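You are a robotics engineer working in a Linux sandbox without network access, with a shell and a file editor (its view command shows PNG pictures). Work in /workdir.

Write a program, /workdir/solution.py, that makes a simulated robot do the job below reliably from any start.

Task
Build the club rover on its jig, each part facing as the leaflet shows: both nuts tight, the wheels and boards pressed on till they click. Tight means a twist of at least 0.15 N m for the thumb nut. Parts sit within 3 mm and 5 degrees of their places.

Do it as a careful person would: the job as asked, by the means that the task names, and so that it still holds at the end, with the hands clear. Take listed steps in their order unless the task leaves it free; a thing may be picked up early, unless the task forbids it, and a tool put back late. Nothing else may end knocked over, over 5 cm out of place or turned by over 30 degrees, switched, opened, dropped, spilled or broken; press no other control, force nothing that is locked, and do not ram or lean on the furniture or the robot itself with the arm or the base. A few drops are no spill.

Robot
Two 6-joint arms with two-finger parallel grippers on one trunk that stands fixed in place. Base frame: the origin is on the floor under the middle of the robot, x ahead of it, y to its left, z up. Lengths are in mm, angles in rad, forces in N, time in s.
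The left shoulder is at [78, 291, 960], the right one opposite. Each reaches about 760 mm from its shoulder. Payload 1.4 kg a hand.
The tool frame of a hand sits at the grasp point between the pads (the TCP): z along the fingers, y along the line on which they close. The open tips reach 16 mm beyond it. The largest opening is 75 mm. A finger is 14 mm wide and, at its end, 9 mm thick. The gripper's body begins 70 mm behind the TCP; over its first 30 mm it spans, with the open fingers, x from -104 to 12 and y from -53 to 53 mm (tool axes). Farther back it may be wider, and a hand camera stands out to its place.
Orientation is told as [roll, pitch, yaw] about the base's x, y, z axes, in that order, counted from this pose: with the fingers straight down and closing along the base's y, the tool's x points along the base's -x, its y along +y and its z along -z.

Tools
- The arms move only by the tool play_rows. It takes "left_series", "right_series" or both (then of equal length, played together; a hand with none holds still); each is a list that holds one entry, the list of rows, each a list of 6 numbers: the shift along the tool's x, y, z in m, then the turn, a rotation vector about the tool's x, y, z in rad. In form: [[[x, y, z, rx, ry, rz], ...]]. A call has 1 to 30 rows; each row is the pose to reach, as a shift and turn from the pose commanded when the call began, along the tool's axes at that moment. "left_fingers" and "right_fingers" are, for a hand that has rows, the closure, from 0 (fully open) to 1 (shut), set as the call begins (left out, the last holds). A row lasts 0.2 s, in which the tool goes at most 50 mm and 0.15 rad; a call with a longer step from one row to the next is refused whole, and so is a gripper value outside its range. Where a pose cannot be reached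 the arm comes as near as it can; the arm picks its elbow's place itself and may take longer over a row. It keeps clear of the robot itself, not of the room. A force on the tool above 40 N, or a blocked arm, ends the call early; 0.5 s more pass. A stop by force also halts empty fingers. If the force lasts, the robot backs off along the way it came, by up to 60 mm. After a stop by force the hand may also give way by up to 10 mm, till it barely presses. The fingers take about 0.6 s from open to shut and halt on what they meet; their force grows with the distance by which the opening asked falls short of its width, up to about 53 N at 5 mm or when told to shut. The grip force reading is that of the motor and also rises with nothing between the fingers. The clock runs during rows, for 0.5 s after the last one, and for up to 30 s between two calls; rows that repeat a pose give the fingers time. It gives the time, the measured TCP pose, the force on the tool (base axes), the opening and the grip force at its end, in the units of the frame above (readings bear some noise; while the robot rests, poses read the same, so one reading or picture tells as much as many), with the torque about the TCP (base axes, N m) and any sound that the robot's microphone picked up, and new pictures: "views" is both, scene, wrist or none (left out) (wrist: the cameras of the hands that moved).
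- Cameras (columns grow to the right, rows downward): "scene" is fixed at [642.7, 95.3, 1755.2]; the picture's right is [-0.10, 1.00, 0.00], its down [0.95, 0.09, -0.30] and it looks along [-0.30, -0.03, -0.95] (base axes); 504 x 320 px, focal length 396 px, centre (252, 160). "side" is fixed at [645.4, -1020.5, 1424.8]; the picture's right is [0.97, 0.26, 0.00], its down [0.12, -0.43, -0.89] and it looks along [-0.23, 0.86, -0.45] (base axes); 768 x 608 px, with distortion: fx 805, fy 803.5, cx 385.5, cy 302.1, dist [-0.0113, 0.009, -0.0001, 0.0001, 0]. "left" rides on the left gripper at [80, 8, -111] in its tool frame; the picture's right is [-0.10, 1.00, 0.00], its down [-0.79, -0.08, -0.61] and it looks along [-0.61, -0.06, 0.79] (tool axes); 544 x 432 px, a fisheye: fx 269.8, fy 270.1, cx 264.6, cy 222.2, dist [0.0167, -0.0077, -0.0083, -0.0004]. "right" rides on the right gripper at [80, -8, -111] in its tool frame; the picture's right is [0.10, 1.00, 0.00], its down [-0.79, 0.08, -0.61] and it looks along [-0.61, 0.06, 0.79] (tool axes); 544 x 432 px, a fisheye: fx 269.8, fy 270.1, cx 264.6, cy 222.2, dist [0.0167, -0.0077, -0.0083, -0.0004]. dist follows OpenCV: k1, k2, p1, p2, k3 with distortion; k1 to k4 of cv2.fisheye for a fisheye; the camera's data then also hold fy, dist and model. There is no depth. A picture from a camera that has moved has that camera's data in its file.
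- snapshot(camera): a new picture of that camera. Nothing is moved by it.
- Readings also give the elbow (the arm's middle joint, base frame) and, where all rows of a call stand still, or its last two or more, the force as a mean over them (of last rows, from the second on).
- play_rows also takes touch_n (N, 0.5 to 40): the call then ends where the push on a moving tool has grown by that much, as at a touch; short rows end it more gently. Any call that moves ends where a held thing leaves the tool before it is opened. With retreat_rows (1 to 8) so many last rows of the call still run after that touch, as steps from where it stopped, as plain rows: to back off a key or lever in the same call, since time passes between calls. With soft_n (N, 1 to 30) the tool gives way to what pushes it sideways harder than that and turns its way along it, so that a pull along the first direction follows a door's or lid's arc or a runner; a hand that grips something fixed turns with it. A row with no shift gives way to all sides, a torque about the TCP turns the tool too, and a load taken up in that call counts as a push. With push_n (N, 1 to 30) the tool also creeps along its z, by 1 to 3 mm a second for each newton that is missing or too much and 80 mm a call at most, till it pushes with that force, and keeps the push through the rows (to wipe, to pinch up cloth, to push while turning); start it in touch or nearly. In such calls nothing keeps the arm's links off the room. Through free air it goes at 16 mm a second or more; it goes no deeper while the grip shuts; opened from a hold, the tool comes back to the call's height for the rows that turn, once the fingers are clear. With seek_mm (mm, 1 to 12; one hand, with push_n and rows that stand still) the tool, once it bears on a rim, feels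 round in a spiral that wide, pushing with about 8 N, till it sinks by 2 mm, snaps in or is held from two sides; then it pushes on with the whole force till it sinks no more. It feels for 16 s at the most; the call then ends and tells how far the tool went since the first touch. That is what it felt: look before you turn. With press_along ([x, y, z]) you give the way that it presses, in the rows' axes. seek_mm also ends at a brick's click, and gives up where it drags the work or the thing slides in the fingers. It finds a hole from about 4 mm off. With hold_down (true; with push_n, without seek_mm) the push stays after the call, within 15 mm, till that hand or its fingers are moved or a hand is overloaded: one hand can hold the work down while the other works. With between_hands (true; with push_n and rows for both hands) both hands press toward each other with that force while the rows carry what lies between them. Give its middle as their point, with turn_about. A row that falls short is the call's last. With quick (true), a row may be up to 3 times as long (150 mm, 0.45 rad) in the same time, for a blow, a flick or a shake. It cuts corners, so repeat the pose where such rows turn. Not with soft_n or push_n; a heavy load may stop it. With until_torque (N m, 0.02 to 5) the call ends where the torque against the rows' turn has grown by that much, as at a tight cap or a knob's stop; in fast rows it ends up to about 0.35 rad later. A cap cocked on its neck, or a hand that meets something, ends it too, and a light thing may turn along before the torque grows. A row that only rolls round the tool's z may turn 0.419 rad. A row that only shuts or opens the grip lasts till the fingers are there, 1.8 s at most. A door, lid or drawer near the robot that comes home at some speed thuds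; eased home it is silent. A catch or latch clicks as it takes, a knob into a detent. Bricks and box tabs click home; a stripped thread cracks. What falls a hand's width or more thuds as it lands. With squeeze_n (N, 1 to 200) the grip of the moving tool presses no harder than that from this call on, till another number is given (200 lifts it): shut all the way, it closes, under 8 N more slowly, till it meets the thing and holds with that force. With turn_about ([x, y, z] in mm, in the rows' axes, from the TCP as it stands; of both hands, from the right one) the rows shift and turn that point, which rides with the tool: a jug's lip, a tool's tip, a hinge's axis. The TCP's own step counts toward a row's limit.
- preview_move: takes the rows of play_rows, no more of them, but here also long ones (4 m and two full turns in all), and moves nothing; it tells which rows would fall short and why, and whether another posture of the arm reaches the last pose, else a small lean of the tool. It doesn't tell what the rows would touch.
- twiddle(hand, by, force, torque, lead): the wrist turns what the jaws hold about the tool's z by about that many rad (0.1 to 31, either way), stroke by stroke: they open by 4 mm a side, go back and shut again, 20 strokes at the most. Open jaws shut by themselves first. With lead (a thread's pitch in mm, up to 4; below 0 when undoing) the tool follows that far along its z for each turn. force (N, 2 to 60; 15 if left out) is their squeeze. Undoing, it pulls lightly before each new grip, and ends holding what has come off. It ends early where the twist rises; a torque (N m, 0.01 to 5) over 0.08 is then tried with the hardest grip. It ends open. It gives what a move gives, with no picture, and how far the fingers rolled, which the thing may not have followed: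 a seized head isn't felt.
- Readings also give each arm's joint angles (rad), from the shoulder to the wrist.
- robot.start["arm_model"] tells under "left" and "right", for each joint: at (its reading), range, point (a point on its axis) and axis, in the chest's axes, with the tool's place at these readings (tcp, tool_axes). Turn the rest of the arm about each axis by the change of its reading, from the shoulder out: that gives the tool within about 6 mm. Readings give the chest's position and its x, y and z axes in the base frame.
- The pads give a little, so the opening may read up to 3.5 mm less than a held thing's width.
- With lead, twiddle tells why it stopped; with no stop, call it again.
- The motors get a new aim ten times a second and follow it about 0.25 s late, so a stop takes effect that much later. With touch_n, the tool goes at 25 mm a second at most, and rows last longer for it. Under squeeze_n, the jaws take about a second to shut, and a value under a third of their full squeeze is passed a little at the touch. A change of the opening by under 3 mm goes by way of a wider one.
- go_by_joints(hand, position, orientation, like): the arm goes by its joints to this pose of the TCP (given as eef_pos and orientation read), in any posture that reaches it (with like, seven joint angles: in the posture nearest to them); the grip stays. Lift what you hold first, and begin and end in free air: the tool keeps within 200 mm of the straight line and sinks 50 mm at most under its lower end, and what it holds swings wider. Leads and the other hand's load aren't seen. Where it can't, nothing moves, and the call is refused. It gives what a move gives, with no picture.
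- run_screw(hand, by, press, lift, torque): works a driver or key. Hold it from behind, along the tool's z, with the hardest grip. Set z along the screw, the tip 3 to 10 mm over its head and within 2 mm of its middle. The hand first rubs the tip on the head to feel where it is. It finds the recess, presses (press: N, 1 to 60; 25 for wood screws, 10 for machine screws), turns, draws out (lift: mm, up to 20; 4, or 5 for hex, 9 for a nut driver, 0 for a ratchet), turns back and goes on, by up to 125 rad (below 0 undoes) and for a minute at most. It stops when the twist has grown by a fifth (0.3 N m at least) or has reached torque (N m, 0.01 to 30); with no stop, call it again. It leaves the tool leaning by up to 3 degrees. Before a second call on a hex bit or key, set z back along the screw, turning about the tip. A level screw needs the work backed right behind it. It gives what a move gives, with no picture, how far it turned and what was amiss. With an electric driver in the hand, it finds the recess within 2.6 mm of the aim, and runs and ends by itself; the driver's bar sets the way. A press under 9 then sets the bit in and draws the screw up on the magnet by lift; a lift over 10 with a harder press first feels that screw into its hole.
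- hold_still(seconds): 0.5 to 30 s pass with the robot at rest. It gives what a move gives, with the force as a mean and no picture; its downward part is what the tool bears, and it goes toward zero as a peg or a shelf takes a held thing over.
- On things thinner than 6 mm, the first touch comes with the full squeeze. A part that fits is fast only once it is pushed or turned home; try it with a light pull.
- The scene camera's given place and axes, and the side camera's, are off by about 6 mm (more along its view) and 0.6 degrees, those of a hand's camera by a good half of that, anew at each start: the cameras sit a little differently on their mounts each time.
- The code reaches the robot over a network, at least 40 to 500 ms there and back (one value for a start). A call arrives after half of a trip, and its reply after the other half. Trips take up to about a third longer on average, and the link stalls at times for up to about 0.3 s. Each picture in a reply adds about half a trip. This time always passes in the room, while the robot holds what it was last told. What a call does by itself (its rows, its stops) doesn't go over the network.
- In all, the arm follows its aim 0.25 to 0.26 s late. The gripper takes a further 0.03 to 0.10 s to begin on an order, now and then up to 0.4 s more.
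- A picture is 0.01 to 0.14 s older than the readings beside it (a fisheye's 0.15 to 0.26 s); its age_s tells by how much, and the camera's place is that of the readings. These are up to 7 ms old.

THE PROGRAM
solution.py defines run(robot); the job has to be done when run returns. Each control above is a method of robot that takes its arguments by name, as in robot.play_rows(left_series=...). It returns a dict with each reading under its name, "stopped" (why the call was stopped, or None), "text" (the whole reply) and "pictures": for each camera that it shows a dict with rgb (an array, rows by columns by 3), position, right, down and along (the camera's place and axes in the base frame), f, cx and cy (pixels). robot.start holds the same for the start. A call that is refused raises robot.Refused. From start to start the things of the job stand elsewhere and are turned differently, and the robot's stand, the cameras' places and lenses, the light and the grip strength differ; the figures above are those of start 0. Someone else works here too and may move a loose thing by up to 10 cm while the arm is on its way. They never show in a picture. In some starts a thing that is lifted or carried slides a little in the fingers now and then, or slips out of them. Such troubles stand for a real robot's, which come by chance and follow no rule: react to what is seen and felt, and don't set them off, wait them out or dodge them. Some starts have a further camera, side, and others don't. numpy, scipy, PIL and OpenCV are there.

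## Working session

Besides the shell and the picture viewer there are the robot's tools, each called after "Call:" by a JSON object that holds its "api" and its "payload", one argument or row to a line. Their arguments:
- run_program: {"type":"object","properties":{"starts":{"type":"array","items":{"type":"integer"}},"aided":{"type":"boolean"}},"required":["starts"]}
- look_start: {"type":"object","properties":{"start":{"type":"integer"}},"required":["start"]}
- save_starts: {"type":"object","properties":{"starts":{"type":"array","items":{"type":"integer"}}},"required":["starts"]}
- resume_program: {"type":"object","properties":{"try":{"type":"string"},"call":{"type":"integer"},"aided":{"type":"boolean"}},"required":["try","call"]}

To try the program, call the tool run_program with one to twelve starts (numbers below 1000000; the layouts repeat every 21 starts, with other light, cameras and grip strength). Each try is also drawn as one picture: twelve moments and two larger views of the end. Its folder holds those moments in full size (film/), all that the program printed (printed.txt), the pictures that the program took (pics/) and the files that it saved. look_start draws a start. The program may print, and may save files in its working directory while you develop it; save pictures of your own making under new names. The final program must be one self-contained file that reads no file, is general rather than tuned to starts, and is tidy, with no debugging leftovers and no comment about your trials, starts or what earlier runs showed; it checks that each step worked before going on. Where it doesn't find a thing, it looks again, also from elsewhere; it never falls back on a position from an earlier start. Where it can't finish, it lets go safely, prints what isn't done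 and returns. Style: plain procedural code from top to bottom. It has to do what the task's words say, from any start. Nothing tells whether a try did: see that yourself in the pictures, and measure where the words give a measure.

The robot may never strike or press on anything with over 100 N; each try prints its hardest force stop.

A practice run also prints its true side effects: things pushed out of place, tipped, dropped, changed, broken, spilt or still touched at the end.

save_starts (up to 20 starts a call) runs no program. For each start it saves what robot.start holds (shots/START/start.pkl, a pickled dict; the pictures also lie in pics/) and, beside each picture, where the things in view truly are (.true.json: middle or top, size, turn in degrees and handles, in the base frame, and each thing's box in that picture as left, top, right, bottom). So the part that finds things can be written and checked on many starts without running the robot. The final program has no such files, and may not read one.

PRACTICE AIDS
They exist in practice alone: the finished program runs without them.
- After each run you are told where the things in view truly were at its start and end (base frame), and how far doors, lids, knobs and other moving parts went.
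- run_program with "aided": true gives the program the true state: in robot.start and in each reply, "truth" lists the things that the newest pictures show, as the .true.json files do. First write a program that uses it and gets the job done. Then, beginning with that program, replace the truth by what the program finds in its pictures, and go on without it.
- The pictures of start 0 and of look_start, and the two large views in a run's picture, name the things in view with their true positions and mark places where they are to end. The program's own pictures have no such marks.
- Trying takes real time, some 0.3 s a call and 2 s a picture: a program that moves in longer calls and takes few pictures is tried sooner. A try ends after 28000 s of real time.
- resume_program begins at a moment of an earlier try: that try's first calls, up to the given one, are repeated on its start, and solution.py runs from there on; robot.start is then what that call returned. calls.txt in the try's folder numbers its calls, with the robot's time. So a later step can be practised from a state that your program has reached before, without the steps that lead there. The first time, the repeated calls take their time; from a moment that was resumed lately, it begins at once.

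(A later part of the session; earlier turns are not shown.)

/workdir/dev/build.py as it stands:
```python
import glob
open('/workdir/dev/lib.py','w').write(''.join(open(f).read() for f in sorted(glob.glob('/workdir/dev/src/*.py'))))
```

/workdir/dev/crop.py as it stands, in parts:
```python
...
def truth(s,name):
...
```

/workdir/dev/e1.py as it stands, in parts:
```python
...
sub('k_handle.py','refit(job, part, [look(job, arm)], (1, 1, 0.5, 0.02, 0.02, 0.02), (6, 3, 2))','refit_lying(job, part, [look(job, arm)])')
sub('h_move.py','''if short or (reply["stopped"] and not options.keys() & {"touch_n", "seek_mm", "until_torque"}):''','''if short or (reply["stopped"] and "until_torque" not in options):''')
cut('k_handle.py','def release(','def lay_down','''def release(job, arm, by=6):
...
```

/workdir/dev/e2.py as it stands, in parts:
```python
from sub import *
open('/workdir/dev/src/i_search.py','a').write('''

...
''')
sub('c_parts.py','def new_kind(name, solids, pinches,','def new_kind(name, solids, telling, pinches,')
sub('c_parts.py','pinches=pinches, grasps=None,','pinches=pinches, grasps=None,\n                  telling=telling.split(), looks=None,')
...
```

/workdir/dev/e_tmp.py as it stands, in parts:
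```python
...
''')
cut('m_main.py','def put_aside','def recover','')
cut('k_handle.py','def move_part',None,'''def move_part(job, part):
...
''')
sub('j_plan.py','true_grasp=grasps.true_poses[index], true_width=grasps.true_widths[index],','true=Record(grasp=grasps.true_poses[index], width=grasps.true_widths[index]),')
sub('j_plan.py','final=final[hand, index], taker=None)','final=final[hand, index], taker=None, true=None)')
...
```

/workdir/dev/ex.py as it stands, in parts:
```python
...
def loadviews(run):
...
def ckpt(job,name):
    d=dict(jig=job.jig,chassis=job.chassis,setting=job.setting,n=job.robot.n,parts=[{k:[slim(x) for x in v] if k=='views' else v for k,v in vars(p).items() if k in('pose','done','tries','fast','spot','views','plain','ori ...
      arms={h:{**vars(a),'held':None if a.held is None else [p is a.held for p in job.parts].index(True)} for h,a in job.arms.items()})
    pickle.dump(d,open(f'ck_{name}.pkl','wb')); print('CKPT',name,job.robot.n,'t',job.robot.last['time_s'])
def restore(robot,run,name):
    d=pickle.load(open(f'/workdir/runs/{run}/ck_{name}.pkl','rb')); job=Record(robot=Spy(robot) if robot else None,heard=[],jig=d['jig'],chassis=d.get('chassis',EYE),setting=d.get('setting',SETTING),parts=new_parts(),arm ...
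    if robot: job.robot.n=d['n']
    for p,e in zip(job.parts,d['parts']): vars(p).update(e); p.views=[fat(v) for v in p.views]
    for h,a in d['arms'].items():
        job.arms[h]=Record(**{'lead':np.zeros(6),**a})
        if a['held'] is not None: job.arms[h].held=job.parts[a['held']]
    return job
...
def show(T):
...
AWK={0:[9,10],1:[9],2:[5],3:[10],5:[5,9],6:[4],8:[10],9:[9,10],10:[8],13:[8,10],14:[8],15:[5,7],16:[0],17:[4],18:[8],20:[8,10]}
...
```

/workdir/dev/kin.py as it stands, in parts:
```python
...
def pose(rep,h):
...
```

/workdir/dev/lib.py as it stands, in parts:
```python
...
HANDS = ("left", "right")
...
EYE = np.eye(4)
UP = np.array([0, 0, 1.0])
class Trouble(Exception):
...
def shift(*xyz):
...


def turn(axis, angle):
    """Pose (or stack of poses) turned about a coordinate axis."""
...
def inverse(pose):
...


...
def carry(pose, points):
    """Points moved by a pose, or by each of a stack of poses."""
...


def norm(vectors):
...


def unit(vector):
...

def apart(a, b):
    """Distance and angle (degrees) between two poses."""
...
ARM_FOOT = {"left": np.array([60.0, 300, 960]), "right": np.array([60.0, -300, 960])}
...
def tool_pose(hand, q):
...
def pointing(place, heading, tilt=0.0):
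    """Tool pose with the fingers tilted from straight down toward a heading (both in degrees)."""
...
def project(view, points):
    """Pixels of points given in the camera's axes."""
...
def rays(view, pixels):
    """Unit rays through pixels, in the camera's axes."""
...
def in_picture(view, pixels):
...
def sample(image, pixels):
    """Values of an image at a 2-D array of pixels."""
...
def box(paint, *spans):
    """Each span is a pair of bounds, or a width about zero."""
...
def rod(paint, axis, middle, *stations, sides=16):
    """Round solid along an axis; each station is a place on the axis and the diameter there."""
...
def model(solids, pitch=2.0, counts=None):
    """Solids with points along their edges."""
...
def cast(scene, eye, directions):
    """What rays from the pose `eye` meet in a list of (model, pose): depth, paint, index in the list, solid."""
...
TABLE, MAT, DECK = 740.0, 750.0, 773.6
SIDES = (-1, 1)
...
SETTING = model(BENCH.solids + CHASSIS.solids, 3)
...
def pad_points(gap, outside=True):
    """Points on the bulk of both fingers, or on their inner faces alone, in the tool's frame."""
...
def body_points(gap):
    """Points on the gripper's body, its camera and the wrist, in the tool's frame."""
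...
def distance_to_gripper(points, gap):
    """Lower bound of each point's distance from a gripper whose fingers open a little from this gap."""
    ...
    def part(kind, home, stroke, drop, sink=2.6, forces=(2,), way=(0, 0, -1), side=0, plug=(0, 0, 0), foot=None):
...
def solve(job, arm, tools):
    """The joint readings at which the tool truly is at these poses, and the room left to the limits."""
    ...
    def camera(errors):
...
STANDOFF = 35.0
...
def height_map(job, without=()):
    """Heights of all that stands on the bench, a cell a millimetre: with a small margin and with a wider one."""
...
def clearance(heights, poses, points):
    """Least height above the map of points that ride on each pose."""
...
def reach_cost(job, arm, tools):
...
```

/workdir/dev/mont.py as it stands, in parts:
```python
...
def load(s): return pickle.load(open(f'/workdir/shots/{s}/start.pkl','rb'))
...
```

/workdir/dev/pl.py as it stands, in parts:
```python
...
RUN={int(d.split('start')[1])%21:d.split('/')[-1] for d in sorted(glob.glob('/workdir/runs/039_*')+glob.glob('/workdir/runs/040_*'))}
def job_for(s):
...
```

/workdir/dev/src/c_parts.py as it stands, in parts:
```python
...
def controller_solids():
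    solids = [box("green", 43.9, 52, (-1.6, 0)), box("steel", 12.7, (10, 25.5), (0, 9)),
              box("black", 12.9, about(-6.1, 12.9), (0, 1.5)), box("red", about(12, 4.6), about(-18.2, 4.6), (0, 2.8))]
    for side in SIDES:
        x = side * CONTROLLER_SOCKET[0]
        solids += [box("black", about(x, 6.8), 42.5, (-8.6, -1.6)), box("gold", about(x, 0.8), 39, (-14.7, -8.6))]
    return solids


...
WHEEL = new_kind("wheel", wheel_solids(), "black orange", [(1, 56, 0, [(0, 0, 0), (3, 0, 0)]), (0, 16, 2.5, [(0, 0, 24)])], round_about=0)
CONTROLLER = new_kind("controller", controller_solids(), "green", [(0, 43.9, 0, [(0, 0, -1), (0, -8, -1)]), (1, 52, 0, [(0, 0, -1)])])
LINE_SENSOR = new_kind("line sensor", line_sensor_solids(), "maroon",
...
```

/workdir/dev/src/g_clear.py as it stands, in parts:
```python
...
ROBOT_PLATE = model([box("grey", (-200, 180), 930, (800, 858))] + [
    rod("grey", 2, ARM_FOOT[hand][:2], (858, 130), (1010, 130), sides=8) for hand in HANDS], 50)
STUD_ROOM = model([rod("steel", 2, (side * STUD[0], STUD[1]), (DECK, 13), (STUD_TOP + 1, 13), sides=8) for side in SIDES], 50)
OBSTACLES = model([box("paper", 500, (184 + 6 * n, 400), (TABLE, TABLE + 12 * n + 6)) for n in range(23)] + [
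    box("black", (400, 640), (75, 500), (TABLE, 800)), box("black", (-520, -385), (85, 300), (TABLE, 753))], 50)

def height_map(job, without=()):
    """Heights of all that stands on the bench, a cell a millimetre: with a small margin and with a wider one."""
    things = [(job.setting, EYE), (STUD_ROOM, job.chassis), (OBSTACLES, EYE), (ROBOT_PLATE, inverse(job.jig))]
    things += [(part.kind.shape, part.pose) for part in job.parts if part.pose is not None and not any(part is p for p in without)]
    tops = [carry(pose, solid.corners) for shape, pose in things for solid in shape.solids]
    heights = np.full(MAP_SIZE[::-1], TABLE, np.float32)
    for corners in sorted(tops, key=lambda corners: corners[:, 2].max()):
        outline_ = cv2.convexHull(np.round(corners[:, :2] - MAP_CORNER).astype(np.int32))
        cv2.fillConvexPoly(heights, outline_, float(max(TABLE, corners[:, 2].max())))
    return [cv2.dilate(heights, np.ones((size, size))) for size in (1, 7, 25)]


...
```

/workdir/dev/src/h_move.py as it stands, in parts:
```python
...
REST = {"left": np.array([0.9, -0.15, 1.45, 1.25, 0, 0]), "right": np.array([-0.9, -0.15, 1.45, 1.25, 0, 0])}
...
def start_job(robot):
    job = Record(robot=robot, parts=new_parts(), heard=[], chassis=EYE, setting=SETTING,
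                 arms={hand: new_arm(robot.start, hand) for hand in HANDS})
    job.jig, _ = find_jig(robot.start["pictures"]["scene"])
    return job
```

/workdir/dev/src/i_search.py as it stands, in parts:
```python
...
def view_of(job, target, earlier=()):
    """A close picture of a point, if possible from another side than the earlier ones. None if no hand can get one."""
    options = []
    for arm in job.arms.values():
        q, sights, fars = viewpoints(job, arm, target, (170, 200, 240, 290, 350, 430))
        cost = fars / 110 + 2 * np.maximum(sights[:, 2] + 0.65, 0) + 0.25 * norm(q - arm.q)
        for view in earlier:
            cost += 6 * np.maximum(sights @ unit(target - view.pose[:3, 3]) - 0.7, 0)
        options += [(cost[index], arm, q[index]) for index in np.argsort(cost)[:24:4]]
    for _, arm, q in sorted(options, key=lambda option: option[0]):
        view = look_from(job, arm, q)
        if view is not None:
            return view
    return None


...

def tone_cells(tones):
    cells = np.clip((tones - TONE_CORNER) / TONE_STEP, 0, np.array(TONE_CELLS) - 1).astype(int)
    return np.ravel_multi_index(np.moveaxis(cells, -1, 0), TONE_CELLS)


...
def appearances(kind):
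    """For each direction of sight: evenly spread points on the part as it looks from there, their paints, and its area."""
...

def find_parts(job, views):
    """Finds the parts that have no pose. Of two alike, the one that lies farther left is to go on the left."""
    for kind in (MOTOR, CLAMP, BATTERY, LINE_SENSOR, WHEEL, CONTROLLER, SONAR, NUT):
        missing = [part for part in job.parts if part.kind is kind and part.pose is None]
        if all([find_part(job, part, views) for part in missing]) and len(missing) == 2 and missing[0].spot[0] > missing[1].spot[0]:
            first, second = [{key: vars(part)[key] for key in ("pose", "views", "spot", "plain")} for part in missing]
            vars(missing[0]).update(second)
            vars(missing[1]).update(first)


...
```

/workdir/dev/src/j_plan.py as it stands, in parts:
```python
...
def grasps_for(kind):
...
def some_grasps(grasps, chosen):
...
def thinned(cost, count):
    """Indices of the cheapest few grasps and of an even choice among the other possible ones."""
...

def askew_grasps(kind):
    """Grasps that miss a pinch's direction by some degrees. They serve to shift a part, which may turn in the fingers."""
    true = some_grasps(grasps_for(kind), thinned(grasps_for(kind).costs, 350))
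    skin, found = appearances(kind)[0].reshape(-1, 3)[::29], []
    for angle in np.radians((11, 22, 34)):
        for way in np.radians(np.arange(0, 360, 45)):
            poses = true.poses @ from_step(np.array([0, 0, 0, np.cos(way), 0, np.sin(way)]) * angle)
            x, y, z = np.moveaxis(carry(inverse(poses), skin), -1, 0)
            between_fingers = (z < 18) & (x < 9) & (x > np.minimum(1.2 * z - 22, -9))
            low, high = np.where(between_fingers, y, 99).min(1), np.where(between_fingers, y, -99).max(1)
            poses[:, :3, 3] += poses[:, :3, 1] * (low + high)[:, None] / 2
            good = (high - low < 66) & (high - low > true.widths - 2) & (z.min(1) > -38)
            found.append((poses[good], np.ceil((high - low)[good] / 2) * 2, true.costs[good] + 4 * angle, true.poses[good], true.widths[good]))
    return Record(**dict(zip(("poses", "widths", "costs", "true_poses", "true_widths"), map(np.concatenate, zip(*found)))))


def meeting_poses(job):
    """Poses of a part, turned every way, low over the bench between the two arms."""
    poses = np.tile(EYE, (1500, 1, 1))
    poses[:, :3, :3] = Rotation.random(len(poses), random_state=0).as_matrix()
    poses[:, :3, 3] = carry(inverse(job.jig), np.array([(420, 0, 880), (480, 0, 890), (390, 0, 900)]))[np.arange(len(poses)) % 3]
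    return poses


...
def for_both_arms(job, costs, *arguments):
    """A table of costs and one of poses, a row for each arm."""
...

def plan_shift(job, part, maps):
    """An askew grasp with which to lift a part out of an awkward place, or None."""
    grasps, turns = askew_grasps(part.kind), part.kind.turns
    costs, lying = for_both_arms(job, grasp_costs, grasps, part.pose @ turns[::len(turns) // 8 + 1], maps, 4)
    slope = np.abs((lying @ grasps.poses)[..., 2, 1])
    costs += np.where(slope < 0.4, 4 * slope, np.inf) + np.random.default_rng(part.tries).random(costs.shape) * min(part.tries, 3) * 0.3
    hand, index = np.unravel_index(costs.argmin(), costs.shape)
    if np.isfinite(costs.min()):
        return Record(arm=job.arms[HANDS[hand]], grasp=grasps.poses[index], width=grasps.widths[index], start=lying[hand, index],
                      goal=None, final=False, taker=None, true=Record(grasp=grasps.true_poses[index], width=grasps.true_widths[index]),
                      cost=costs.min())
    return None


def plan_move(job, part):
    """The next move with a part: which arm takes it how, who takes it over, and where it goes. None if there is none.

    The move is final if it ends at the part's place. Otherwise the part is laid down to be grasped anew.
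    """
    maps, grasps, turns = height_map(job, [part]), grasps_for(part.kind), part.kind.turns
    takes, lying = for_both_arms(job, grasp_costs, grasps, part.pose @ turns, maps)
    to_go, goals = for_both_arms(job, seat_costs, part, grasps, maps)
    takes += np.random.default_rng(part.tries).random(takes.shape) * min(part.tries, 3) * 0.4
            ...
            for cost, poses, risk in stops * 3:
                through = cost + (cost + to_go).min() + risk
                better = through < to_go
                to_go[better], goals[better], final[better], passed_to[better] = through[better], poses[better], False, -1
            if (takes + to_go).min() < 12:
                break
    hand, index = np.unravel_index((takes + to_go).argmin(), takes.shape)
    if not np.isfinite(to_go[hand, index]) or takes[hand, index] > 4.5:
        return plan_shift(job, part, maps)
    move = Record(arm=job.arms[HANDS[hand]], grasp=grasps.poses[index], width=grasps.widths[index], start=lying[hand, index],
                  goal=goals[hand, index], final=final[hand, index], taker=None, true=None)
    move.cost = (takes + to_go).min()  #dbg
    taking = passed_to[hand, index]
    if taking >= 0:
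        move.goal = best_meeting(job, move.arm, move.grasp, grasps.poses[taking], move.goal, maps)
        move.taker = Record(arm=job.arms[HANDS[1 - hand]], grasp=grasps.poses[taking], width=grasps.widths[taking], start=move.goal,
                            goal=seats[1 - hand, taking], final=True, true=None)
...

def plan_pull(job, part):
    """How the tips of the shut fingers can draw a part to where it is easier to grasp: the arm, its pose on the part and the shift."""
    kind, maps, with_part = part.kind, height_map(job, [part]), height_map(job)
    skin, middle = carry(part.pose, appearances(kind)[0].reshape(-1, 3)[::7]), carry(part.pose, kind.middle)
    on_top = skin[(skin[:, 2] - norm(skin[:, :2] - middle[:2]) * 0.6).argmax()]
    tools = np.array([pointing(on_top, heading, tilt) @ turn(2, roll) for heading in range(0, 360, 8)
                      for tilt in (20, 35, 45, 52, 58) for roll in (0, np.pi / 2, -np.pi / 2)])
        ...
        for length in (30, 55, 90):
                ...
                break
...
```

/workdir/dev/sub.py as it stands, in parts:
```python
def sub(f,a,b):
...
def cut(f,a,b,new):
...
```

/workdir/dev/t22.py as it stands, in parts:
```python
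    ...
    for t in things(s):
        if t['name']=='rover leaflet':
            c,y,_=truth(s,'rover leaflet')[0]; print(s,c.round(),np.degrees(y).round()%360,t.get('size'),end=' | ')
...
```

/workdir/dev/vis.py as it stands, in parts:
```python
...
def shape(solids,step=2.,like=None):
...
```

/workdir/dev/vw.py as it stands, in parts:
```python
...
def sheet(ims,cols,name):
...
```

View /workdir/v/a.png

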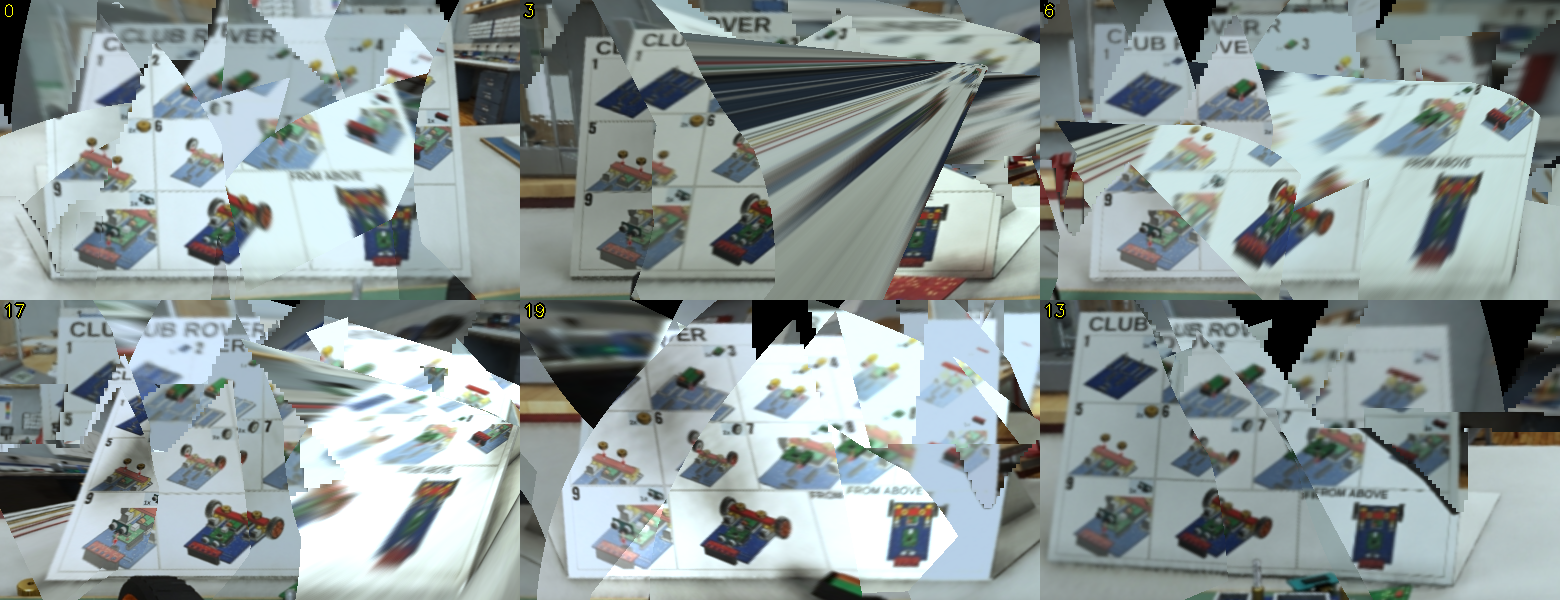

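```bash
cd /workdir/dev; export OMP_NUM_THREADS=1 OPENBLAS_NUM_THREADS=1
cat > t23.py <<'E'
from pl import *
from scipy.optimize import minimize
def rect(V,L,lean,step):
    u,h=np.meshgrid(np.arange(-240,240,step),np.arange(330,-10,-step)); P=carry(L,np.dstack([u,h*np.sin(lean),h*np.cos(lean)])); out=[]
    for v in V:
        loc=carry(inverse(v.pose),P); px=project(v,loc); ok=in_picture(v,px)&(sample(v.free,px)>.99)
        nrm=L[:3,:3]@[0,-np.cos(lean),np.sin(lean)]; ok&=(unit(v.pose[:3,3]-P)@nrm>.35)
        out.append((sample(v.image,px),ok,norm(loc)))
    return u,h,out
ims=[]
for s in (0,3,6,17,19,13):
    V=loadviews(RUN[s]); tr=truth(s,'rover leaflet') or [((-15,283,873),0,0)]; c,y,_=tr[0]
    for v in V:
        g=np.moveaxis(np.mgrid[0:544:4,0:432:4],0,-1).swapaxes(0,1)+2.; d=cast(v.near,v.pose,rays(v,g.reshape(-1,2)))[0].reshape(g.shape[:2]); v.free=cv2.erode(np.kron(d>5000,np.ones((4,4))).astype(np.float32),np.ones((9,9)))
    def Lof(p): return shift(c[0],c[1],740)@turn(2,y+p[2]/200)@shift(0,-96.5+p[0],0)
    def cost(p):
        u,h,o=rect(V,Lof(p),p[1]/100,4.); I=np.array([cv2.GaussianBlur(np.log(a.mean(-1)+20),(0,0),.8)-cv2.GaussianBlur(np.log(a.mean(-1)+20),(0,0),5) for a,_,_ in o]); W=np.array([k&(abs(u)<190)&(h>15)&(h<290) for _,k,_ in o])
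        return -(((I*W).sum(0)**2-((I*W)**2).sum(0))/np.maximum(W.sum(0),1)).sum()
    p=min(([a,l,0] for a in (-10,0,10) for l in range(30,70,4)),key=cost); p=minimize(cost,p,method='Nelder-Mead',options=dict(initial_simplex=np.r_[[p],p+np.eye(3)*3],maxfev=70)).x
    print(s,p.round(1),np.degrees(p[1]/100).round(1))
    u,h,o=rect(V,Lof(p),p[1]/100,1.); W=np.array([k/d**4 for _,k,d in o])[...,None]
    ims.append(lab(np.clip((np.array([a for a,_,_ in o])*W).sum(0)/(W.sum(0)+1e-20)*.9,0,255).astype(np.uint8),s))
sheet(ims,3,'a')
E
python3 t23.py
```

```text
0 [-2.3 52.7  2.2] 30.2
3 [-1.8 53.   0.5] 30.4
6 [-6.2 56.5  1.5] 32.3
17 [-3.8 53.8  2.1] 30.8
19 [-2.8 53.9 -0.3] 30.9
13 [  1.   52.6 -15.1] 30.1
```

View /workdir/v/a.png

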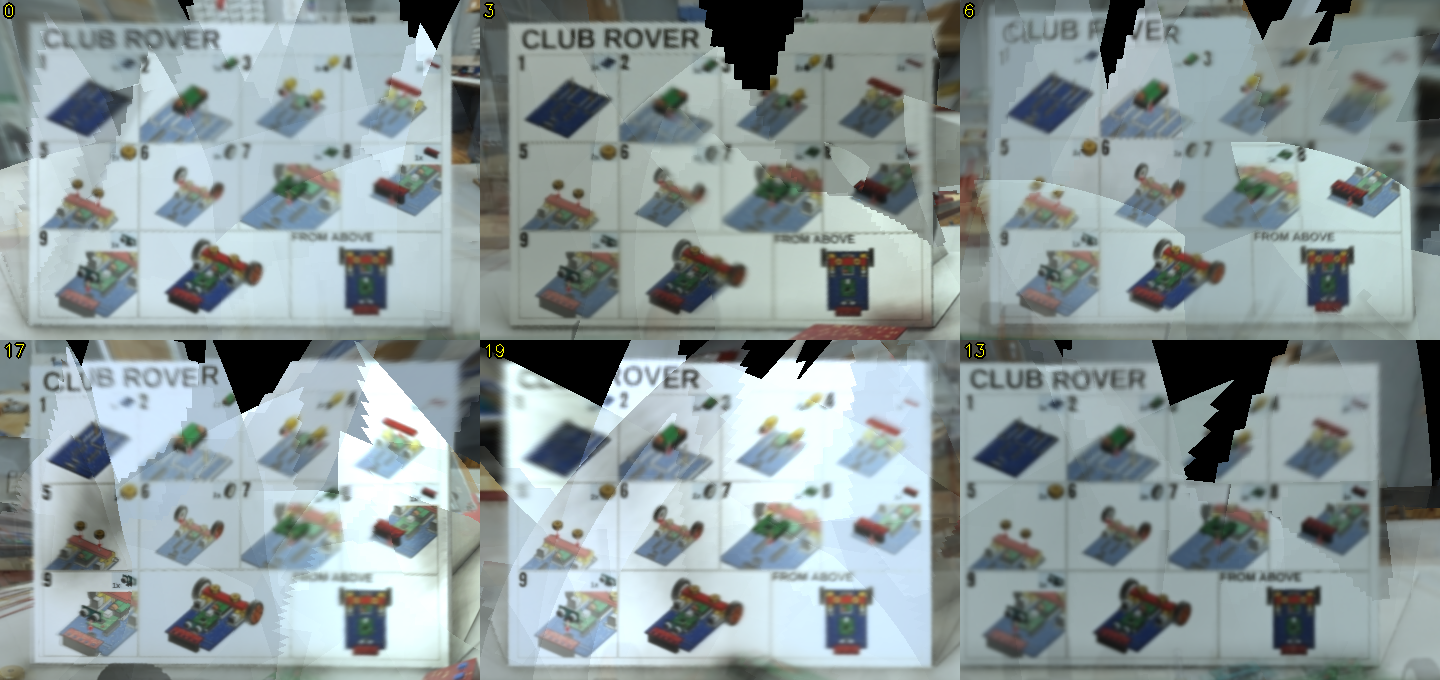

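```bash
cd /workdir/dev; export OMP_NUM_THREADS=1 OPENBLAS_NUM_THREADS=1; cat sub.py
cat > ed.py <<'E'
from sub import *
cut('g_clear.py','OBSTACLES = model(','def height_map','''LEAFLET = model([box("paper", 432, (7 * n - 3, 200), (TABLE, TABLE + 12 * n + 12)) for n in range(23)], 50)
CLUTTER = model([box("black", (400, 640), (75, 500), (TABLE, 800)), box("black", (-520, -385), (85, 300), (TABLE, 753))], 50)


''')
sub('g_clear.py','''(STUD_ROOM, job.chassis), (OBSTACLES, EYE), (ROBOT_PLATE, inverse(job.jig))]
''','''(STUD_ROOM, job.chassis), (CLUTTER, EYE), (ROBOT_PLATE, inverse(job.jig))]
    things += [(LEAFLET, pose) for pose in job.leaflet]
''')
sub('h_move.py','''chassis=EYE, setting=SETTING,
''','''chassis=EYE, setting=SETTING, leaflet=[shift(side * 40, 184, 0) for side in SIDES],
''')
sub('i_search.py','''def tone_cells(''','''def find_leaflet(job, views):
    """Finds where the leaflet stands by the pictures on it, which are darker than the paper round them."""
    middles = np.array([(-153, 222), (-50, 215), (50, 132), (168, 142), (-140, 45), (-28, 52), (128, 50)])
    ring = turn(2, np.arange(10) * np.pi / 5)[:, :2, 0]
    flat = (middles[:, None] + np.array([16, 46])[:, None, None, None] * ring).reshape(-1, 2)
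    points = carry(shift(0, 0, TABLE) @ turn(0, np.radians(59.5)), np.c_[flat, np.zeros(len(flat))])
    poses = np.array([shift(x, y, 0) @ turn(2, np.radians(yaw)) for x in range(-80, 81, 5) for y in range(160, 211, 5) for yaw in range(-12, 13, 2)])
    total = np.zeros(len(poses))
    for view in views:
        pixels = project(view, carry(inverse(view.pose) @ poses, points))
        inner, outer = np.split(np.where(in_picture(view, pixels), np.log(sample(view.image, pixels).sum(-1) + 60), np.nan), 2, 1)
        total += np.nan_to_num(np.clip(outer - inner, -0.6, 0.6)).mean(1)
    print("leaflet", poses[total.argmax()][:2, 3], round(np.degrees(poses[total.argmax()][1, 0])), total.max().round(2), np.median(total).round(2))  #dbg
    if total.max() > 0.5 + max(np.median(total), 0):
        job.leaflet = [poses[total.argmax()]]


def tone_cells(''')
sub('m_main.py','''    find_parts(job, views)
''','''    find_leaflet(job, views)
    find_parts(job, views)
''')
sub('c_parts.py','''[(0, 43.9, 0, [(0, 0, -1), (0, -8, -1)]), (1, 52, 0, [(0, 0, -1)])])''','''
                      [(0, 43.9, 0, [(0, y, -1) for y in (0, -8, 8, -17, 17)]), (1, 52, 0, [(x, 0, -1) for x in (0, 8, -8, 15, -15)])])''')
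sub('c_parts.py','"green", \n','"green",\n')
E
python3 ed.py; sed -i "s/parts=new_parts(),arms={})/parts=new_parts(),arms={},leaflet=d.get('leaflet',[shift(x,184,0) for x in (-40,40)]))/; s/d=dict(jig=job.jig,/d=dict(leaflet=job.leaflet,jig=job.jig,/" ex.py; python3 build.py
cat > t24.py <<'E'
from pl import *
L={}
for s in sorted(RUN):
    job=job_for(s); n=restore(None,RUN[s],'0'); c=pickle.load(open(f'/workdir/runs/{RUN[s]}/ck_0.pkl','rb'))['n']
    t=time.time(); print(s,end=' '); find_leaflet(job,[v for v in loadviews(RUN[s]) if v.call<=c][:14]); L[s]=job.leaflet
pickle.dump(L,open('leaf.pkl','wb')); print(time.time()-t)
E
python3 t24.py
```

```text
def sub(f,a,b):
    p='/workdir/dev/src/'+f; s=open(p).read(); assert a in s,(f,a); open(p,'w').write(s.replace(a,b))
def cut(f,a,b,new):
    p='/workdir/dev/src/'+f; s=open(p).read(); i=s.index(a); j=s.index(b,i+1) if b else len(s); open(p,'w').write(s[:i]+new+s[j:])
0 leaflet [-50. 185.] -6 3.1 0.48
1 leaflet [  0. 185.] 0 3.07 0.04
3 leaflet [-30. 175.] -2 4.26 0.52
4 leaflet [ 80. 190.] -4 2.27 0.16
5 leaflet [  5. 170.] 0 2.43 0.19
6 leaflet [ 45. 180.] 4 2.79 0.57
8 leaflet [-15. 180.] 2 3.93 0.43
9 leaflet [ 65. 175.] 4 3.2 0.71
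10 leaflet [  0. 185.] 0 3.99 0.19
11 leaflet [ 15. 175.] 4 3.37 0.01
13 leaflet [-55. 185.] -4 4.38 0.85
14 leaflet [  5. 185.] -2 3.87 0.11
15 leaflet [ -5. 185.] 0 3.12 0.03
16 leaflet [ 15. 180.] 4 3.18 0.02
17 leaflet [  0. 185.] 0 3.18 -0.05
18 leaflet [ 30. 190.] 4 3.5 0.44
19 leaflet [-25. 190.] -2 2.85 0.2
20 leaflet [ 35. 190.] 2 3.32 0.43
2.8268444538116455
```

```bash
cd /workdir/dev; export OMP_NUM_THREADS=1 OPENBLAS_NUM_THREADS=1
cat > ed.py <<'E'
from sub import *
sub('h_move.py','shift(side * 40, 184, 0)','shift(side * 80, 172, 0)')
sub('i_search.py','range(-80, 81, 5) for y in range(160, 211, 5)','range(-120, 121, 5) for y in range(160, 206, 5)')
cut('j_plan.py','def plan_pull(',None,'''def pushing_poses(part, skin, way, floor):
    """Poses of the shut fingers just clear of a part, low over the floor, from which a flat side of them pushes it that way."""
    heading, middle = np.degrees(np.arctan2(way[1], way[0])), carry(part.pose, part.kind.middle)
    tools = np.array([pointing((0, 0, 0), heading + aside, tilt) @ turn(2, np.radians(roll))
                      for aside in (180, 90, -90, 102, -102, 45, -45, 0) for tilt in (15, 28, 38, 46, 53, 60) for roll in (0, 90, -90)])
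    tips = carry(tools, np.array([(x, y, 16) for x in (-7, 7) for y in (-9, 9)]))
    beyond = 7 * unit(tools[:, :3, 2] * (1, 1, 0))
    tools[:, :3, 3] = middle * (1, 1, 0) + beyond - np.c_[tips[..., :2].mean(1), tips[..., 2].min(1) - floor - 1.5]
    backed = np.array([shift(-way * back) for back in np.arange(10, part.kind.radius + 50, 3)])[:, None] @ tools
    clear = distance_to_gripper(carry(np.float32(inverse(backed)), np.float32(skin)), 0).min(-1) > 1
    return backed[clear.argmax(0), np.arange(len(tools))][clear.any(0)]


def ease_of_taking(job, part, grasps, pose, maps):
    """A cost of grasping a part near this pose, however a push may have turned it."""
    middle = shift(carry(pose, part.kind.middle))
    poses = middle @ turn(2, np.radians((0, 30, -30))) @ inverse(middle) @ pose
    takes = [next(for_both_arms(job, grasp_costs, grasps, turned @ part.kind.turns[::3], maps)).min() for turned in poses]
    feet = carry(inverse(job.jig), np.array(list(ARM_FOOT.values())))
    return np.minimum(takes, 6).mean() + np.abs(norm((middle[:3, 3] - feet)[:, :2]) - 430).min() / 50


def plan_push(job, part):
    """How the shut fingers can push or hook a part along the floor to where it is easier to grasp, or None."""
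    maps, grasps = height_map(job, [part]), some_grasps(grasps_for(part.kind), thinned(grasps_for(part.kind).costs, 300))
    skin = carry(part.pose, appearances(part.kind)[0].reshape(-1, 3)[::97])
    top, random, options = skin[:, 2].max(), np.random.default_rng(part.tries), []
    for way in turn(2, np.radians(np.arange(0, 360, 15)))[:, :3, 0]:
        steps = np.array([shift(way * along) for along in range(0, 141, 10)])
        heights = clearance(maps[0], steps, skin)
        free = np.minimum.accumulate((heights > min(heights[0], 0) - 1.5) & (np.abs(carry(steps @ part.pose, UP[None])[:, 0, :2]) < (440, 190)).all(1))
        tools = np.concatenate([pushing_poses(part, skin, way, floor) for floor in np.arange(skin[:, 2].min(), top - 8, 5)[:3]])
        for arm in job.arms.values():
            near = tools[np.isfinite(reach_cost(job, arm, tools) + reach_cost(job, arm, shift(0, 0, 25) @ tools))]
            if not len(near):
                continue
            path = steps[:, None] @ near
            room = np.minimum(clearance(maps[1], path, body_points(0)[::2]) - 3, 4 * clearance(maps[0], path, pad_points(0)))
            cost = np.where(room > 0, reach_cost(job, arm, path) + 1 / np.maximum(room, 1), np.inf)
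            cost = np.maximum.accumulate(cost) + np.maximum(12 - top + near[:, 2, 3] + 16 * near[:, 2, 2], 0) / 3 + near[:, 2, 2] + 1
            options += [(cost[count].min(), arm, near[cost[count].argmin()], way * 10 * count, heights[:count].max())
                        for count in (4, 6, 8, 11, 14) if free[count] and np.isfinite(cost[count].min())]
    pushes = [Record(arm=arm, tool=tool, step=step, cost=10 + cost + norm(step) / 100 + fall / 10 + random.random() * min(part.tries, 3)
                     + ease_of_taking(job, part, grasps, shift(step - 12 * unit(step)) @ part.pose, maps))
              for cost, arm, tool, step, fall in options]
    return min(pushes, key=lambda push: push.cost, default=None)


def plan_fetch(job, part):
    """The surest way to get a part away from where it lies: a true grasp, an askew one or a push. None if there is none."""
    maps = height_map(job, [part])
    return plan_lift(job, part, grasps_for(part.kind), maps) or plan_lift(job, part, askew_grasps(part.kind), maps) or plan_push(job, part)
''')
cut('j_plan.py','def plan_shift(','def plan_move(','''def plan_lift(job, part, grasps, maps):
    """The best of these grasps to lift a part out of an awkward place, or None."""
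    turns, askew = part.kind.turns, hasattr(grasps, "true_poses")
    costs, lying = for_both_arms(job, grasp_costs, grasps, part.pose @ turns[::len(turns) // 8 + 1 if askew else 1], maps, 4)
    slope = np.abs((lying @ grasps.poses)[..., 2, 1]) * askew
    costs += np.where(slope < 0.4, 4 * slope, np.inf) + np.random.default_rng(part.tries).random(costs.shape) * min(part.tries, 3) * 0.3
    hand, index = np.unravel_index(costs.argmin(), costs.shape)
    if not np.isfinite(costs.min()):
        return None
    return Record(arm=job.arms[HANDS[hand]], grasp=grasps.poses[index], width=grasps.widths[index], start=lying[hand, index], step=None,
                  true=Record(grasp=grasps.true_poses[index], width=grasps.true_widths[index]) if askew else None, cost=costs.min() + 3 * askew)


''')
sub('j_plan.py','return plan_shift(job, part, maps)','return None')
E
python3 ed.py; python3 build.py
cat > pl.py <<'E'
from ex import *
import glob,time
RUN={int(d.split('start')[1])%21:d.split('/')[-1] for d in sorted(glob.glob('/workdir/runs/039_*')+glob.glob('/workdir/runs/040_*'))}
LEAF=pickle.load(open('/workdir/dev/leaf.pkl','rb'))
def job_for(s):
    job=restore(None,RUN[s],'L') if s in RUN else restore(None,{2:'037_start2',7:'038_start7',12:'038_start12'}[s],'0')
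    job.leaflet=LEAF.get(s,job.leaflet)
    for a in job.arms.values(): a.q=REST[a.hand].copy(); a.aim=tool_pose(a.hand,a.q)
    return job
def desc(m):
    if m is None: return 'NONE'
    if getattr(m,'step',None) is not None: return f'{m.cost:.1f} PUSH {m.arm.hand[0].upper()} {show(m.tool)} {m.step[:2].round()} tip {carry(m.tool,16*UP).round()}'
    if m.true: return f'{m.cost:.1f} LOOSE {m.arm.hand[0].upper()}{m.width:.0f}/{m.true.width:.0f} {show(m.start@m.grasp)} {apart(m.grasp,m.true.grasp)[1]:.0f}deg'
    o=f"{getattr(m,'cost',0):.1f} {m.arm.hand[0].upper()}{m.width:.0f} {show(m.start@m.grasp)}"
    if not hasattr(m,'goal'): return o+' LIFT'
    return o+f'>{show(m.goal@m.grasp)}'+(' OVER '+desc(m.taker) if getattr(m,'taker',None) else '' if m.final else ' LAY')
if __name__=='__main__':
  ks=eval(sys.argv[1])
  for s in eval(sys.argv[2]):
    job=job_for(s)
    for k,p in enumerate(job.parts):
        if k in ks and p.pose is not None:
            t=time.time(); m=plan_move(job,p) or plan_fetch(job,p)
            if m is None or m.cost>5 or len(ks)<4: print(s,k,p.name,desc(m),f'{time.time()-t:.0f}s',flush=True)
        p.pose=p.home
E
cat > t20.py <<'E'
from pl import *
AWK.update({7:[5]})
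if __name__=='__main__':
  for s in eval(sys.argv[1]):
    for k in AWK.get(s,[]):
        job=job_for(s); p=job.parts[k]; t=time.time(); a=desc(plan_fetch(job,p))
        for q in job.parts[:k]: q.pose=q.home
        print(s,k,p.name,p.pose[:3,3].round(),'NOW',a,'| LATER',desc(plan_fetch(job,p)),f'{time.time()-t:.0f}s',flush=True)
E
(python3 t20.py "range(0,10)" > a.txt 2>&1 &  python3 t20.py "range(10,21)" > b.txt 2>&1; wait); cat a.txt b.txt
```

```text
0 9 line sensor [ 109. -191.  758.] NOW 7.4 LOOSE R38/29 cY t15@95 34deg | LATER 7.4 LOOSE R38/29 cY t15@95 34deg 5s
0 10 sonar [333. -68. 762.] NOW 15.2 PUSH R cX t46@75 [ -28. -106.] tip [345. -34. 756.] | LATER 15.0 PUSH R cX t46@75 [ -28. -106.] tip [345. -34. 756.] 37s
1 9 line sensor [  -2. -196.  759.] NOW 7.3 LOOSE L38/29 cY t17@96 34deg | LATER 7.3 LOOSE L38/29 cY t17@96 34deg 2s
2 5 right thumb nut [ -31. -160.  761.] NOW 0.6 L23 cY t7@44 LIFT | LATER 0.6 L23 cY t7@44 LIFT 2s
3 10 sonar [247. 181. 741.] NOW 6.1 LOOSE R26/16 cY t23@-162 11deg | LATER 6.1 LOOSE R26/16 cY t23@-162 11deg 2s
5 5 right thumb nut [-282.  157.  749.] NOW 1.3 L23 cX t40@74 LIFT | LATER 1.3 L23 cX t40@74 LIFT 0s
5 9 line sensor [310. 151. 774.] NOW 7.3 LOOSE R34/29 cY t29@46 22deg | LATER 6.5 LOOSE R52/29 cY t49@28 34deg 2s
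6 4 left thumb nut [-376.   11.  747.] NOW NONE | LATER 25.9 PUSH L cZ t53@135 [ 0. 40.] tip [-381.   -9.  749.] 26s
7 5 right thumb nut [-183.  126.  758.] NOW 16.9 PUSH L cY t15@90 [42. 42.] tip [-203.  113.  755.] | LATER 16.9 PUSH L cY t15@90 [42. 42.] tip [-203.  113.  755.] 34s
8 10 sonar [121. 167. 752.] NOW 1.9 R45 cX t45@93 LIFT | LATER 22.7 PUSH R cY t38@90 [-40.   0.] tip [153. 169. 747.] 13s
9 9 line sensor [  -9. -194.  759.] NOW 7.2 LOOSE L38/29 cY t16@57 34deg | LATER 7.2 LOOSE L38/29 cY t16@57 34deg 2s
9 10 sonar [ 74. 135. 762.] NOW 21.9 PUSH R cX t46@117 [58. 16.] tip [ 35. 126. 761.] | LATER 22.6 PUSH R cY t38@120 [-35. -20.] tip [100. 152. 756.] 28s
10 8 controller [190. 145. 758.] NOW 2.0 R52 cX t34@65 LIFT | LATER 1.3 R52 cX t34@65 LIFT 2s
13 8 controller [107. 129. 764.] NOW 2.0 R52 cX t45@101 LIFT | LATER 17.7 PUSH R cZ t46@90 [  -0. -140.] tip [107. 173. 768.] 22s
13 10 sonar [ 13. 137. 762.] NOW 23.1 PUSH L cX t38@75 [ 39. -10.] tip [-24. 150. 755.] | LATER NONE 35s
14 8 controller [210. 142. 758.] NOW 2.1 R52 cX t33@81 LIFT | LATER 1.3 R52 cX t38@81 LIFT 0s
15 5 right thumb nut [-196.  158.  749.] NOW 1.5 L23 cX t35@71 LIFT | LATER 1.5 L23 cX t35@71 LIFT 1s
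15 7 right wheel [161.  65. 777.] NOW 3.2 R16 cX t52@90 LIFT | LATER 3.1 R16 cX t52@90 LIFT 1s
16 0 battery holder [-39. 142. 760.] NOW 6.0 LOOSE R64/58 cX t45@80 11deg | LATER 6.0 LOOSE R64/58 cX t45@80 11deg 5s
17 4 left thumb nut [-223.  159.  746.] NOW NONE | LATER NONE 24s
18 8 controller [320. 137. 758.] NOW 1.2 R52 cX t34@92 LIFT | LATER 1.2 R52 cX t34@92 LIFT 0s
20 8 controller [336.   8. 769.] NOW 25.3 PUSH R cZ t53@60 [20. 35.] tip [319. -21. 769.] | LATER 25.3 PUSH R cZ t53@60 [20. 35.] tip [319. -21. 769.] 41s
20 10 sonar [ -12. -115.  762.] NOW 0.6 L21 cY t20@34 LIFT | LATER 6.4 LOOSE L50/45 cX t0@137 34deg 1s
```

```bash
cd /workdir/dev; export OMP_NUM_THREADS=1 OPENBLAS_NUM_THREADS=1
cat > ed.py <<'E'
from sub import *
cut('j_plan.py','def askew_grasps(','def meeting_poses(','')
cut('j_plan.py','def plan_lift(','def plan_move(','')
sub('j_plan.py','def pushing_poses(','''# ---------------------------------------------------------------- parts that lie awkwardly

MOST_SKEW = np.radians(36)


@lru_cache(None)
def close_hull(hand, gap):
    """Points on a gripper's body and on the very barrel of its camera."""
    body, barrel = body_points(gap), rod("grey", 2, (0, 0), (-26, 21), (2, 21), sides=8)
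    return np.r_[body[body[:, 0] < 60], carry(shift(80, 8 if hand == "left" else -8, -111) @ turn(1, -0.657), barrel.corners)]


def pinched_span(points, inset):
    """Where points, given in the tool's frame, begin and end between fingers that are taken as `inset` smaller all round."""
    x, y, z = np.moveaxis(points, -1, 0)
    between_fingers = (z < 16 - inset) & (x < 7 - inset) & (x > np.minimum(1.2 * z - 20, -7) + inset)
    return np.where(between_fingers, y, 99).min(1), np.where(between_fingers, y, -99).max(1)


def rate_askew(job, arm, part, true, skews, maps):
    """For true grasps changed by small steps: the new grasps, their widths, and how many mm they have to spare."""
    poses = np.tile(EYE, (len(skews), 1, 1))
    poses[:, :3, :3], poses[:, :3, 3] = Rotation.from_rotvec(skews[:, 3:]).as_matrix(), skews[:, :3]
    poses = true.poses @ poses
    skin = np.r_[appearances(part.kind)[0].reshape(-1, 3)[::53], part.kind.shape.points[::len(part.kind.shape.points) // 400 + 1]]
    local = carry(np.float32(inverse(poses)), np.float32(skin))
    low, high = pinched_span(local, -2)
    poses[:, :3, 3] += poses[:, :3, 1] * (low + high)[:, None] / 2
    widths, tools = np.clip(np.ceil((high - low) / 2) * 2, 4, 70), part.pose @ poses
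    bite = sum(np.clip(np.diff(pinched_span(local, inset), axis=0)[0] - true.widths + 4, -2, 2) for inset in (2, 3.5, 5)) / 2 + 1.5
    reach = np.min([solve(job, arm, tool)[1] for tool in (tools, shift(0, 0, 25) @ tools, tools @ shift(0, 0, -STANDOFF))], 0)
    spare = np.min([bite, (reach - 0.015) * 70, 68 - high + low, local[..., 2].min(1) + 38, (MOST_SKEW - norm(skews[:, 3:])) * 40], 0)
    for width in np.unique(widths):
        chosen, gap = widths == width, min(width + 6, 75)
        spare[chosen] = np.min([spare[chosen], clearance(maps[1], tools[chosen], close_hull(arm.hand, gap)) - 1,
                                2 * clearance(maps[0], tools[chosen], pad_points(gap)) + 1], 0)
    return poses, widths, spare


def plan_askew(job, part, maps):
    """A grasp that misses a pinch's direction by some degrees, or None. It serves to lift a part that no true grasp reaches."""
    grasps, random, options = grasps_for(part.kind), np.random.default_rng(part.tries), []
    grasps = Record(poses=(part.kind.turns[:, None] @ grasps.poses).reshape(-1, 4, 4), widths=np.tile(grasps.widths, len(part.kind.turns)))
    downward = np.flatnonzero((part.pose @ grasps.poses)[:, 2, 2] < -0.3)
    for arm in job.arms.values():
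        index, skews = random.choice(downward, 5000), np.zeros((5000, 6))
        for size in np.geomspace(1, 0.1, 9):
            skews += random.normal(0, size, skews.shape) * (3, 0, 2, 0.3, 0.15, 0.3)
            true = Record(poses=grasps.poses[index], widths=grasps.widths[index])
            poses, widths, spare = rate_askew(job, arm, part, true, skews, maps)
            slope = np.abs((part.pose @ poses)[:, 2, 1])
            best = np.argsort(4 * slope + 2 * norm(skews[:, 3:]) + np.maximum(norm(skews[:, :3]) - 5, 0) - spare)[:int(20 + 100 * size)]
            options.append(Record(arm=arm, grasp=poses[best[0]], width=widths[best[0]], start=part.pose, step=None, spare=spare[best[0]],
                                  true=Record(grasp=true.poses[best[0]], width=true.widths[best[0]]),
                                  cost=9 - spare[best[0]] + 4 * slope[best[0]] + 2 * norm(skews[best[0], 3:])))
            index, skews = [np.repeat(table[best], 800 // len(best), 0) for table in (index, skews)]
    job.askew = max(options, key=lambda option: option.spare)  #dbg
    return min((option for option in options if option.spare > 0), key=lambda option: option.cost, default=None)


def plan_lift(job, part, maps):
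    """The best true grasp with which to lift a part, wherever it may go then, or None."""
    grasps = grasps_for(part.kind)
    costs, lying = for_both_arms(job, grasp_costs, grasps, part.pose @ part.kind.turns, maps, 4)
    costs += np.random.default_rng(part.tries).random(costs.shape) * min(part.tries, 3) * 0.3
    hand, index = np.unravel_index(costs.argmin(), costs.shape)
    return Record(arm=job.arms[HANDS[hand]], grasp=grasps.poses[index], width=grasps.widths[index], start=lying[hand, index],
                  step=None, true=None, cost=costs.min()) if costs.min() < 4.5 else None


def pushing_poses(''')
sub('j_plan.py','plan_lift(job, part, grasps_for(part.kind), maps) or plan_lift(job, part, askew_grasps(part.kind), maps) or','plan_lift(job, part, maps) or plan_askew(job, part, maps) or')
E
python3 ed.py; python3 build.py
cat > t25.py <<'E'
from pl import *
C=[(0,9),(0,10),(1,9),(3,10),(5,9),(6,4),(8,10),(9,10),(13,8),(13,10),(16,0),(17,4),(20,8),(20,10)]
for s,k in C[int(sys.argv[1])::2]:
    job=job_for(s); p=job.parts[k]; t=time.time(); out=[]
    for stage in (0,1):
        plan_askew(job,p,height_map(job,[p])); m=job.askew; out.append(f'spare {m.spare:.1f} {desc(m)} slope {abs((p.pose@m.grasp)[2,1]):.2f}')
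        for q in job.parts[:k]: q.pose=q.home
    print(s,k,p.name,' | '.join(out),f'{time.time()-t:.0f}s',flush=True)
E
(python3 t25.py 0 > a.txt 2>&1 &  python3 t25.py 1 > b.txt 2>&1; wait); cat a.txt b.txt
```

```text
0 9 line sensor spare 4.1 7.5 LOOSE R32/29 cY t24@113 27deg slope 0.41 | spare 4.0 7.4 LOOSE R38/29 cY t19@107 30deg slope 0.33 12s
1 9 line sensor spare 4.5 7.7 LOOSE L36/29 cX t35@153 27deg slope 0.57 | spare 4.5 7.7 LOOSE L36/29 cX t35@153 27deg slope 0.57 7s
5 9 line sensor spare 4.5 6.7 LOOSE R34/29 cY t21@82 22deg slope 0.36 | spare 4.5 6.1 LOOSE R38/29 cY t47@26 22deg slope 0.20 8s
8 10 sonar spare 4.5 4.7 LOOSE R48/45 cX t44@90 5deg slope 0.00 | spare 4.5 5.0 LOOSE R48/45 cX t43@101 12deg slope 0.02 10s
13 8 controller spare 4.5 5.3 LOOSE R58/52 cX t45@118 18deg slope 0.06 | spare 4.5 6.7 LOOSE R58/52 cX t50@133 29deg slope 0.29 10s
16 0 battery holder spare 4.5 5.2 LOOSE R62/58 cX t42@104 16deg slope 0.05 | spare 4.5 5.2 LOOSE R62/58 cX t42@104 16deg slope 0.05 9s
20 8 controller spare 4.5 5.1 LOOSE R46/44 cX t56@51 7deg slope 0.09 | spare 4.5 5.1 LOOSE R46/44 cX t58@52 7deg slope 0.08 7s
0 10 sonar spare 4.5 5.3 LOOSE R24/21 cY t48@28 23deg slope 0.01 | spare 4.5 5.3 LOOSE R24/21 cY t48@28 23deg slope 0.01 12s
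3 10 sonar spare 4.5 5.2 LOOSE R22/16 cY t22@-178 15deg slope 0.05 | spare 4.5 5.2 LOOSE R22/16 cY t22@-178 15deg slope 0.05 8s
6 4 left thumb nut spare 2.5 7.8 LOOSE L24/23 cX t53@124 15deg slope 0.19 | spare 2.5 7.5 LOOSE L24/23 cY t53@139 12deg slope 0.16 8s
9 10 sonar spare 4.5 5.3 LOOSE L38/21 cX t41@56 21deg slope 0.02 | spare -1.5 12.4 LOOSE L46/45 cX t44@83 32deg slope 0.20 7s
13 10 sonar spare 4.5 5.5 LOOSE L40/21 cX t42@49 24deg slope 0.03 | spare 4.5 6.0 LOOSE L40/21 cX t42@43 27deg slope 0.14 8s
17 4 left thumb nut spare 1.0 9.2 LOOSE R24/23 cY t53@151 11deg slope 0.19 | spare 1.0 9.1 LOOSE R24/23 cY t54@149 11deg slope 0.18 6s
20 10 sonar spare 4.5 4.7 LOOSE L22/21 cY t14@35 5deg slope 0.02 | spare 4.5 5.3 LOOSE L36/21 cX t57@54 22deg slope 0.01 7s
```

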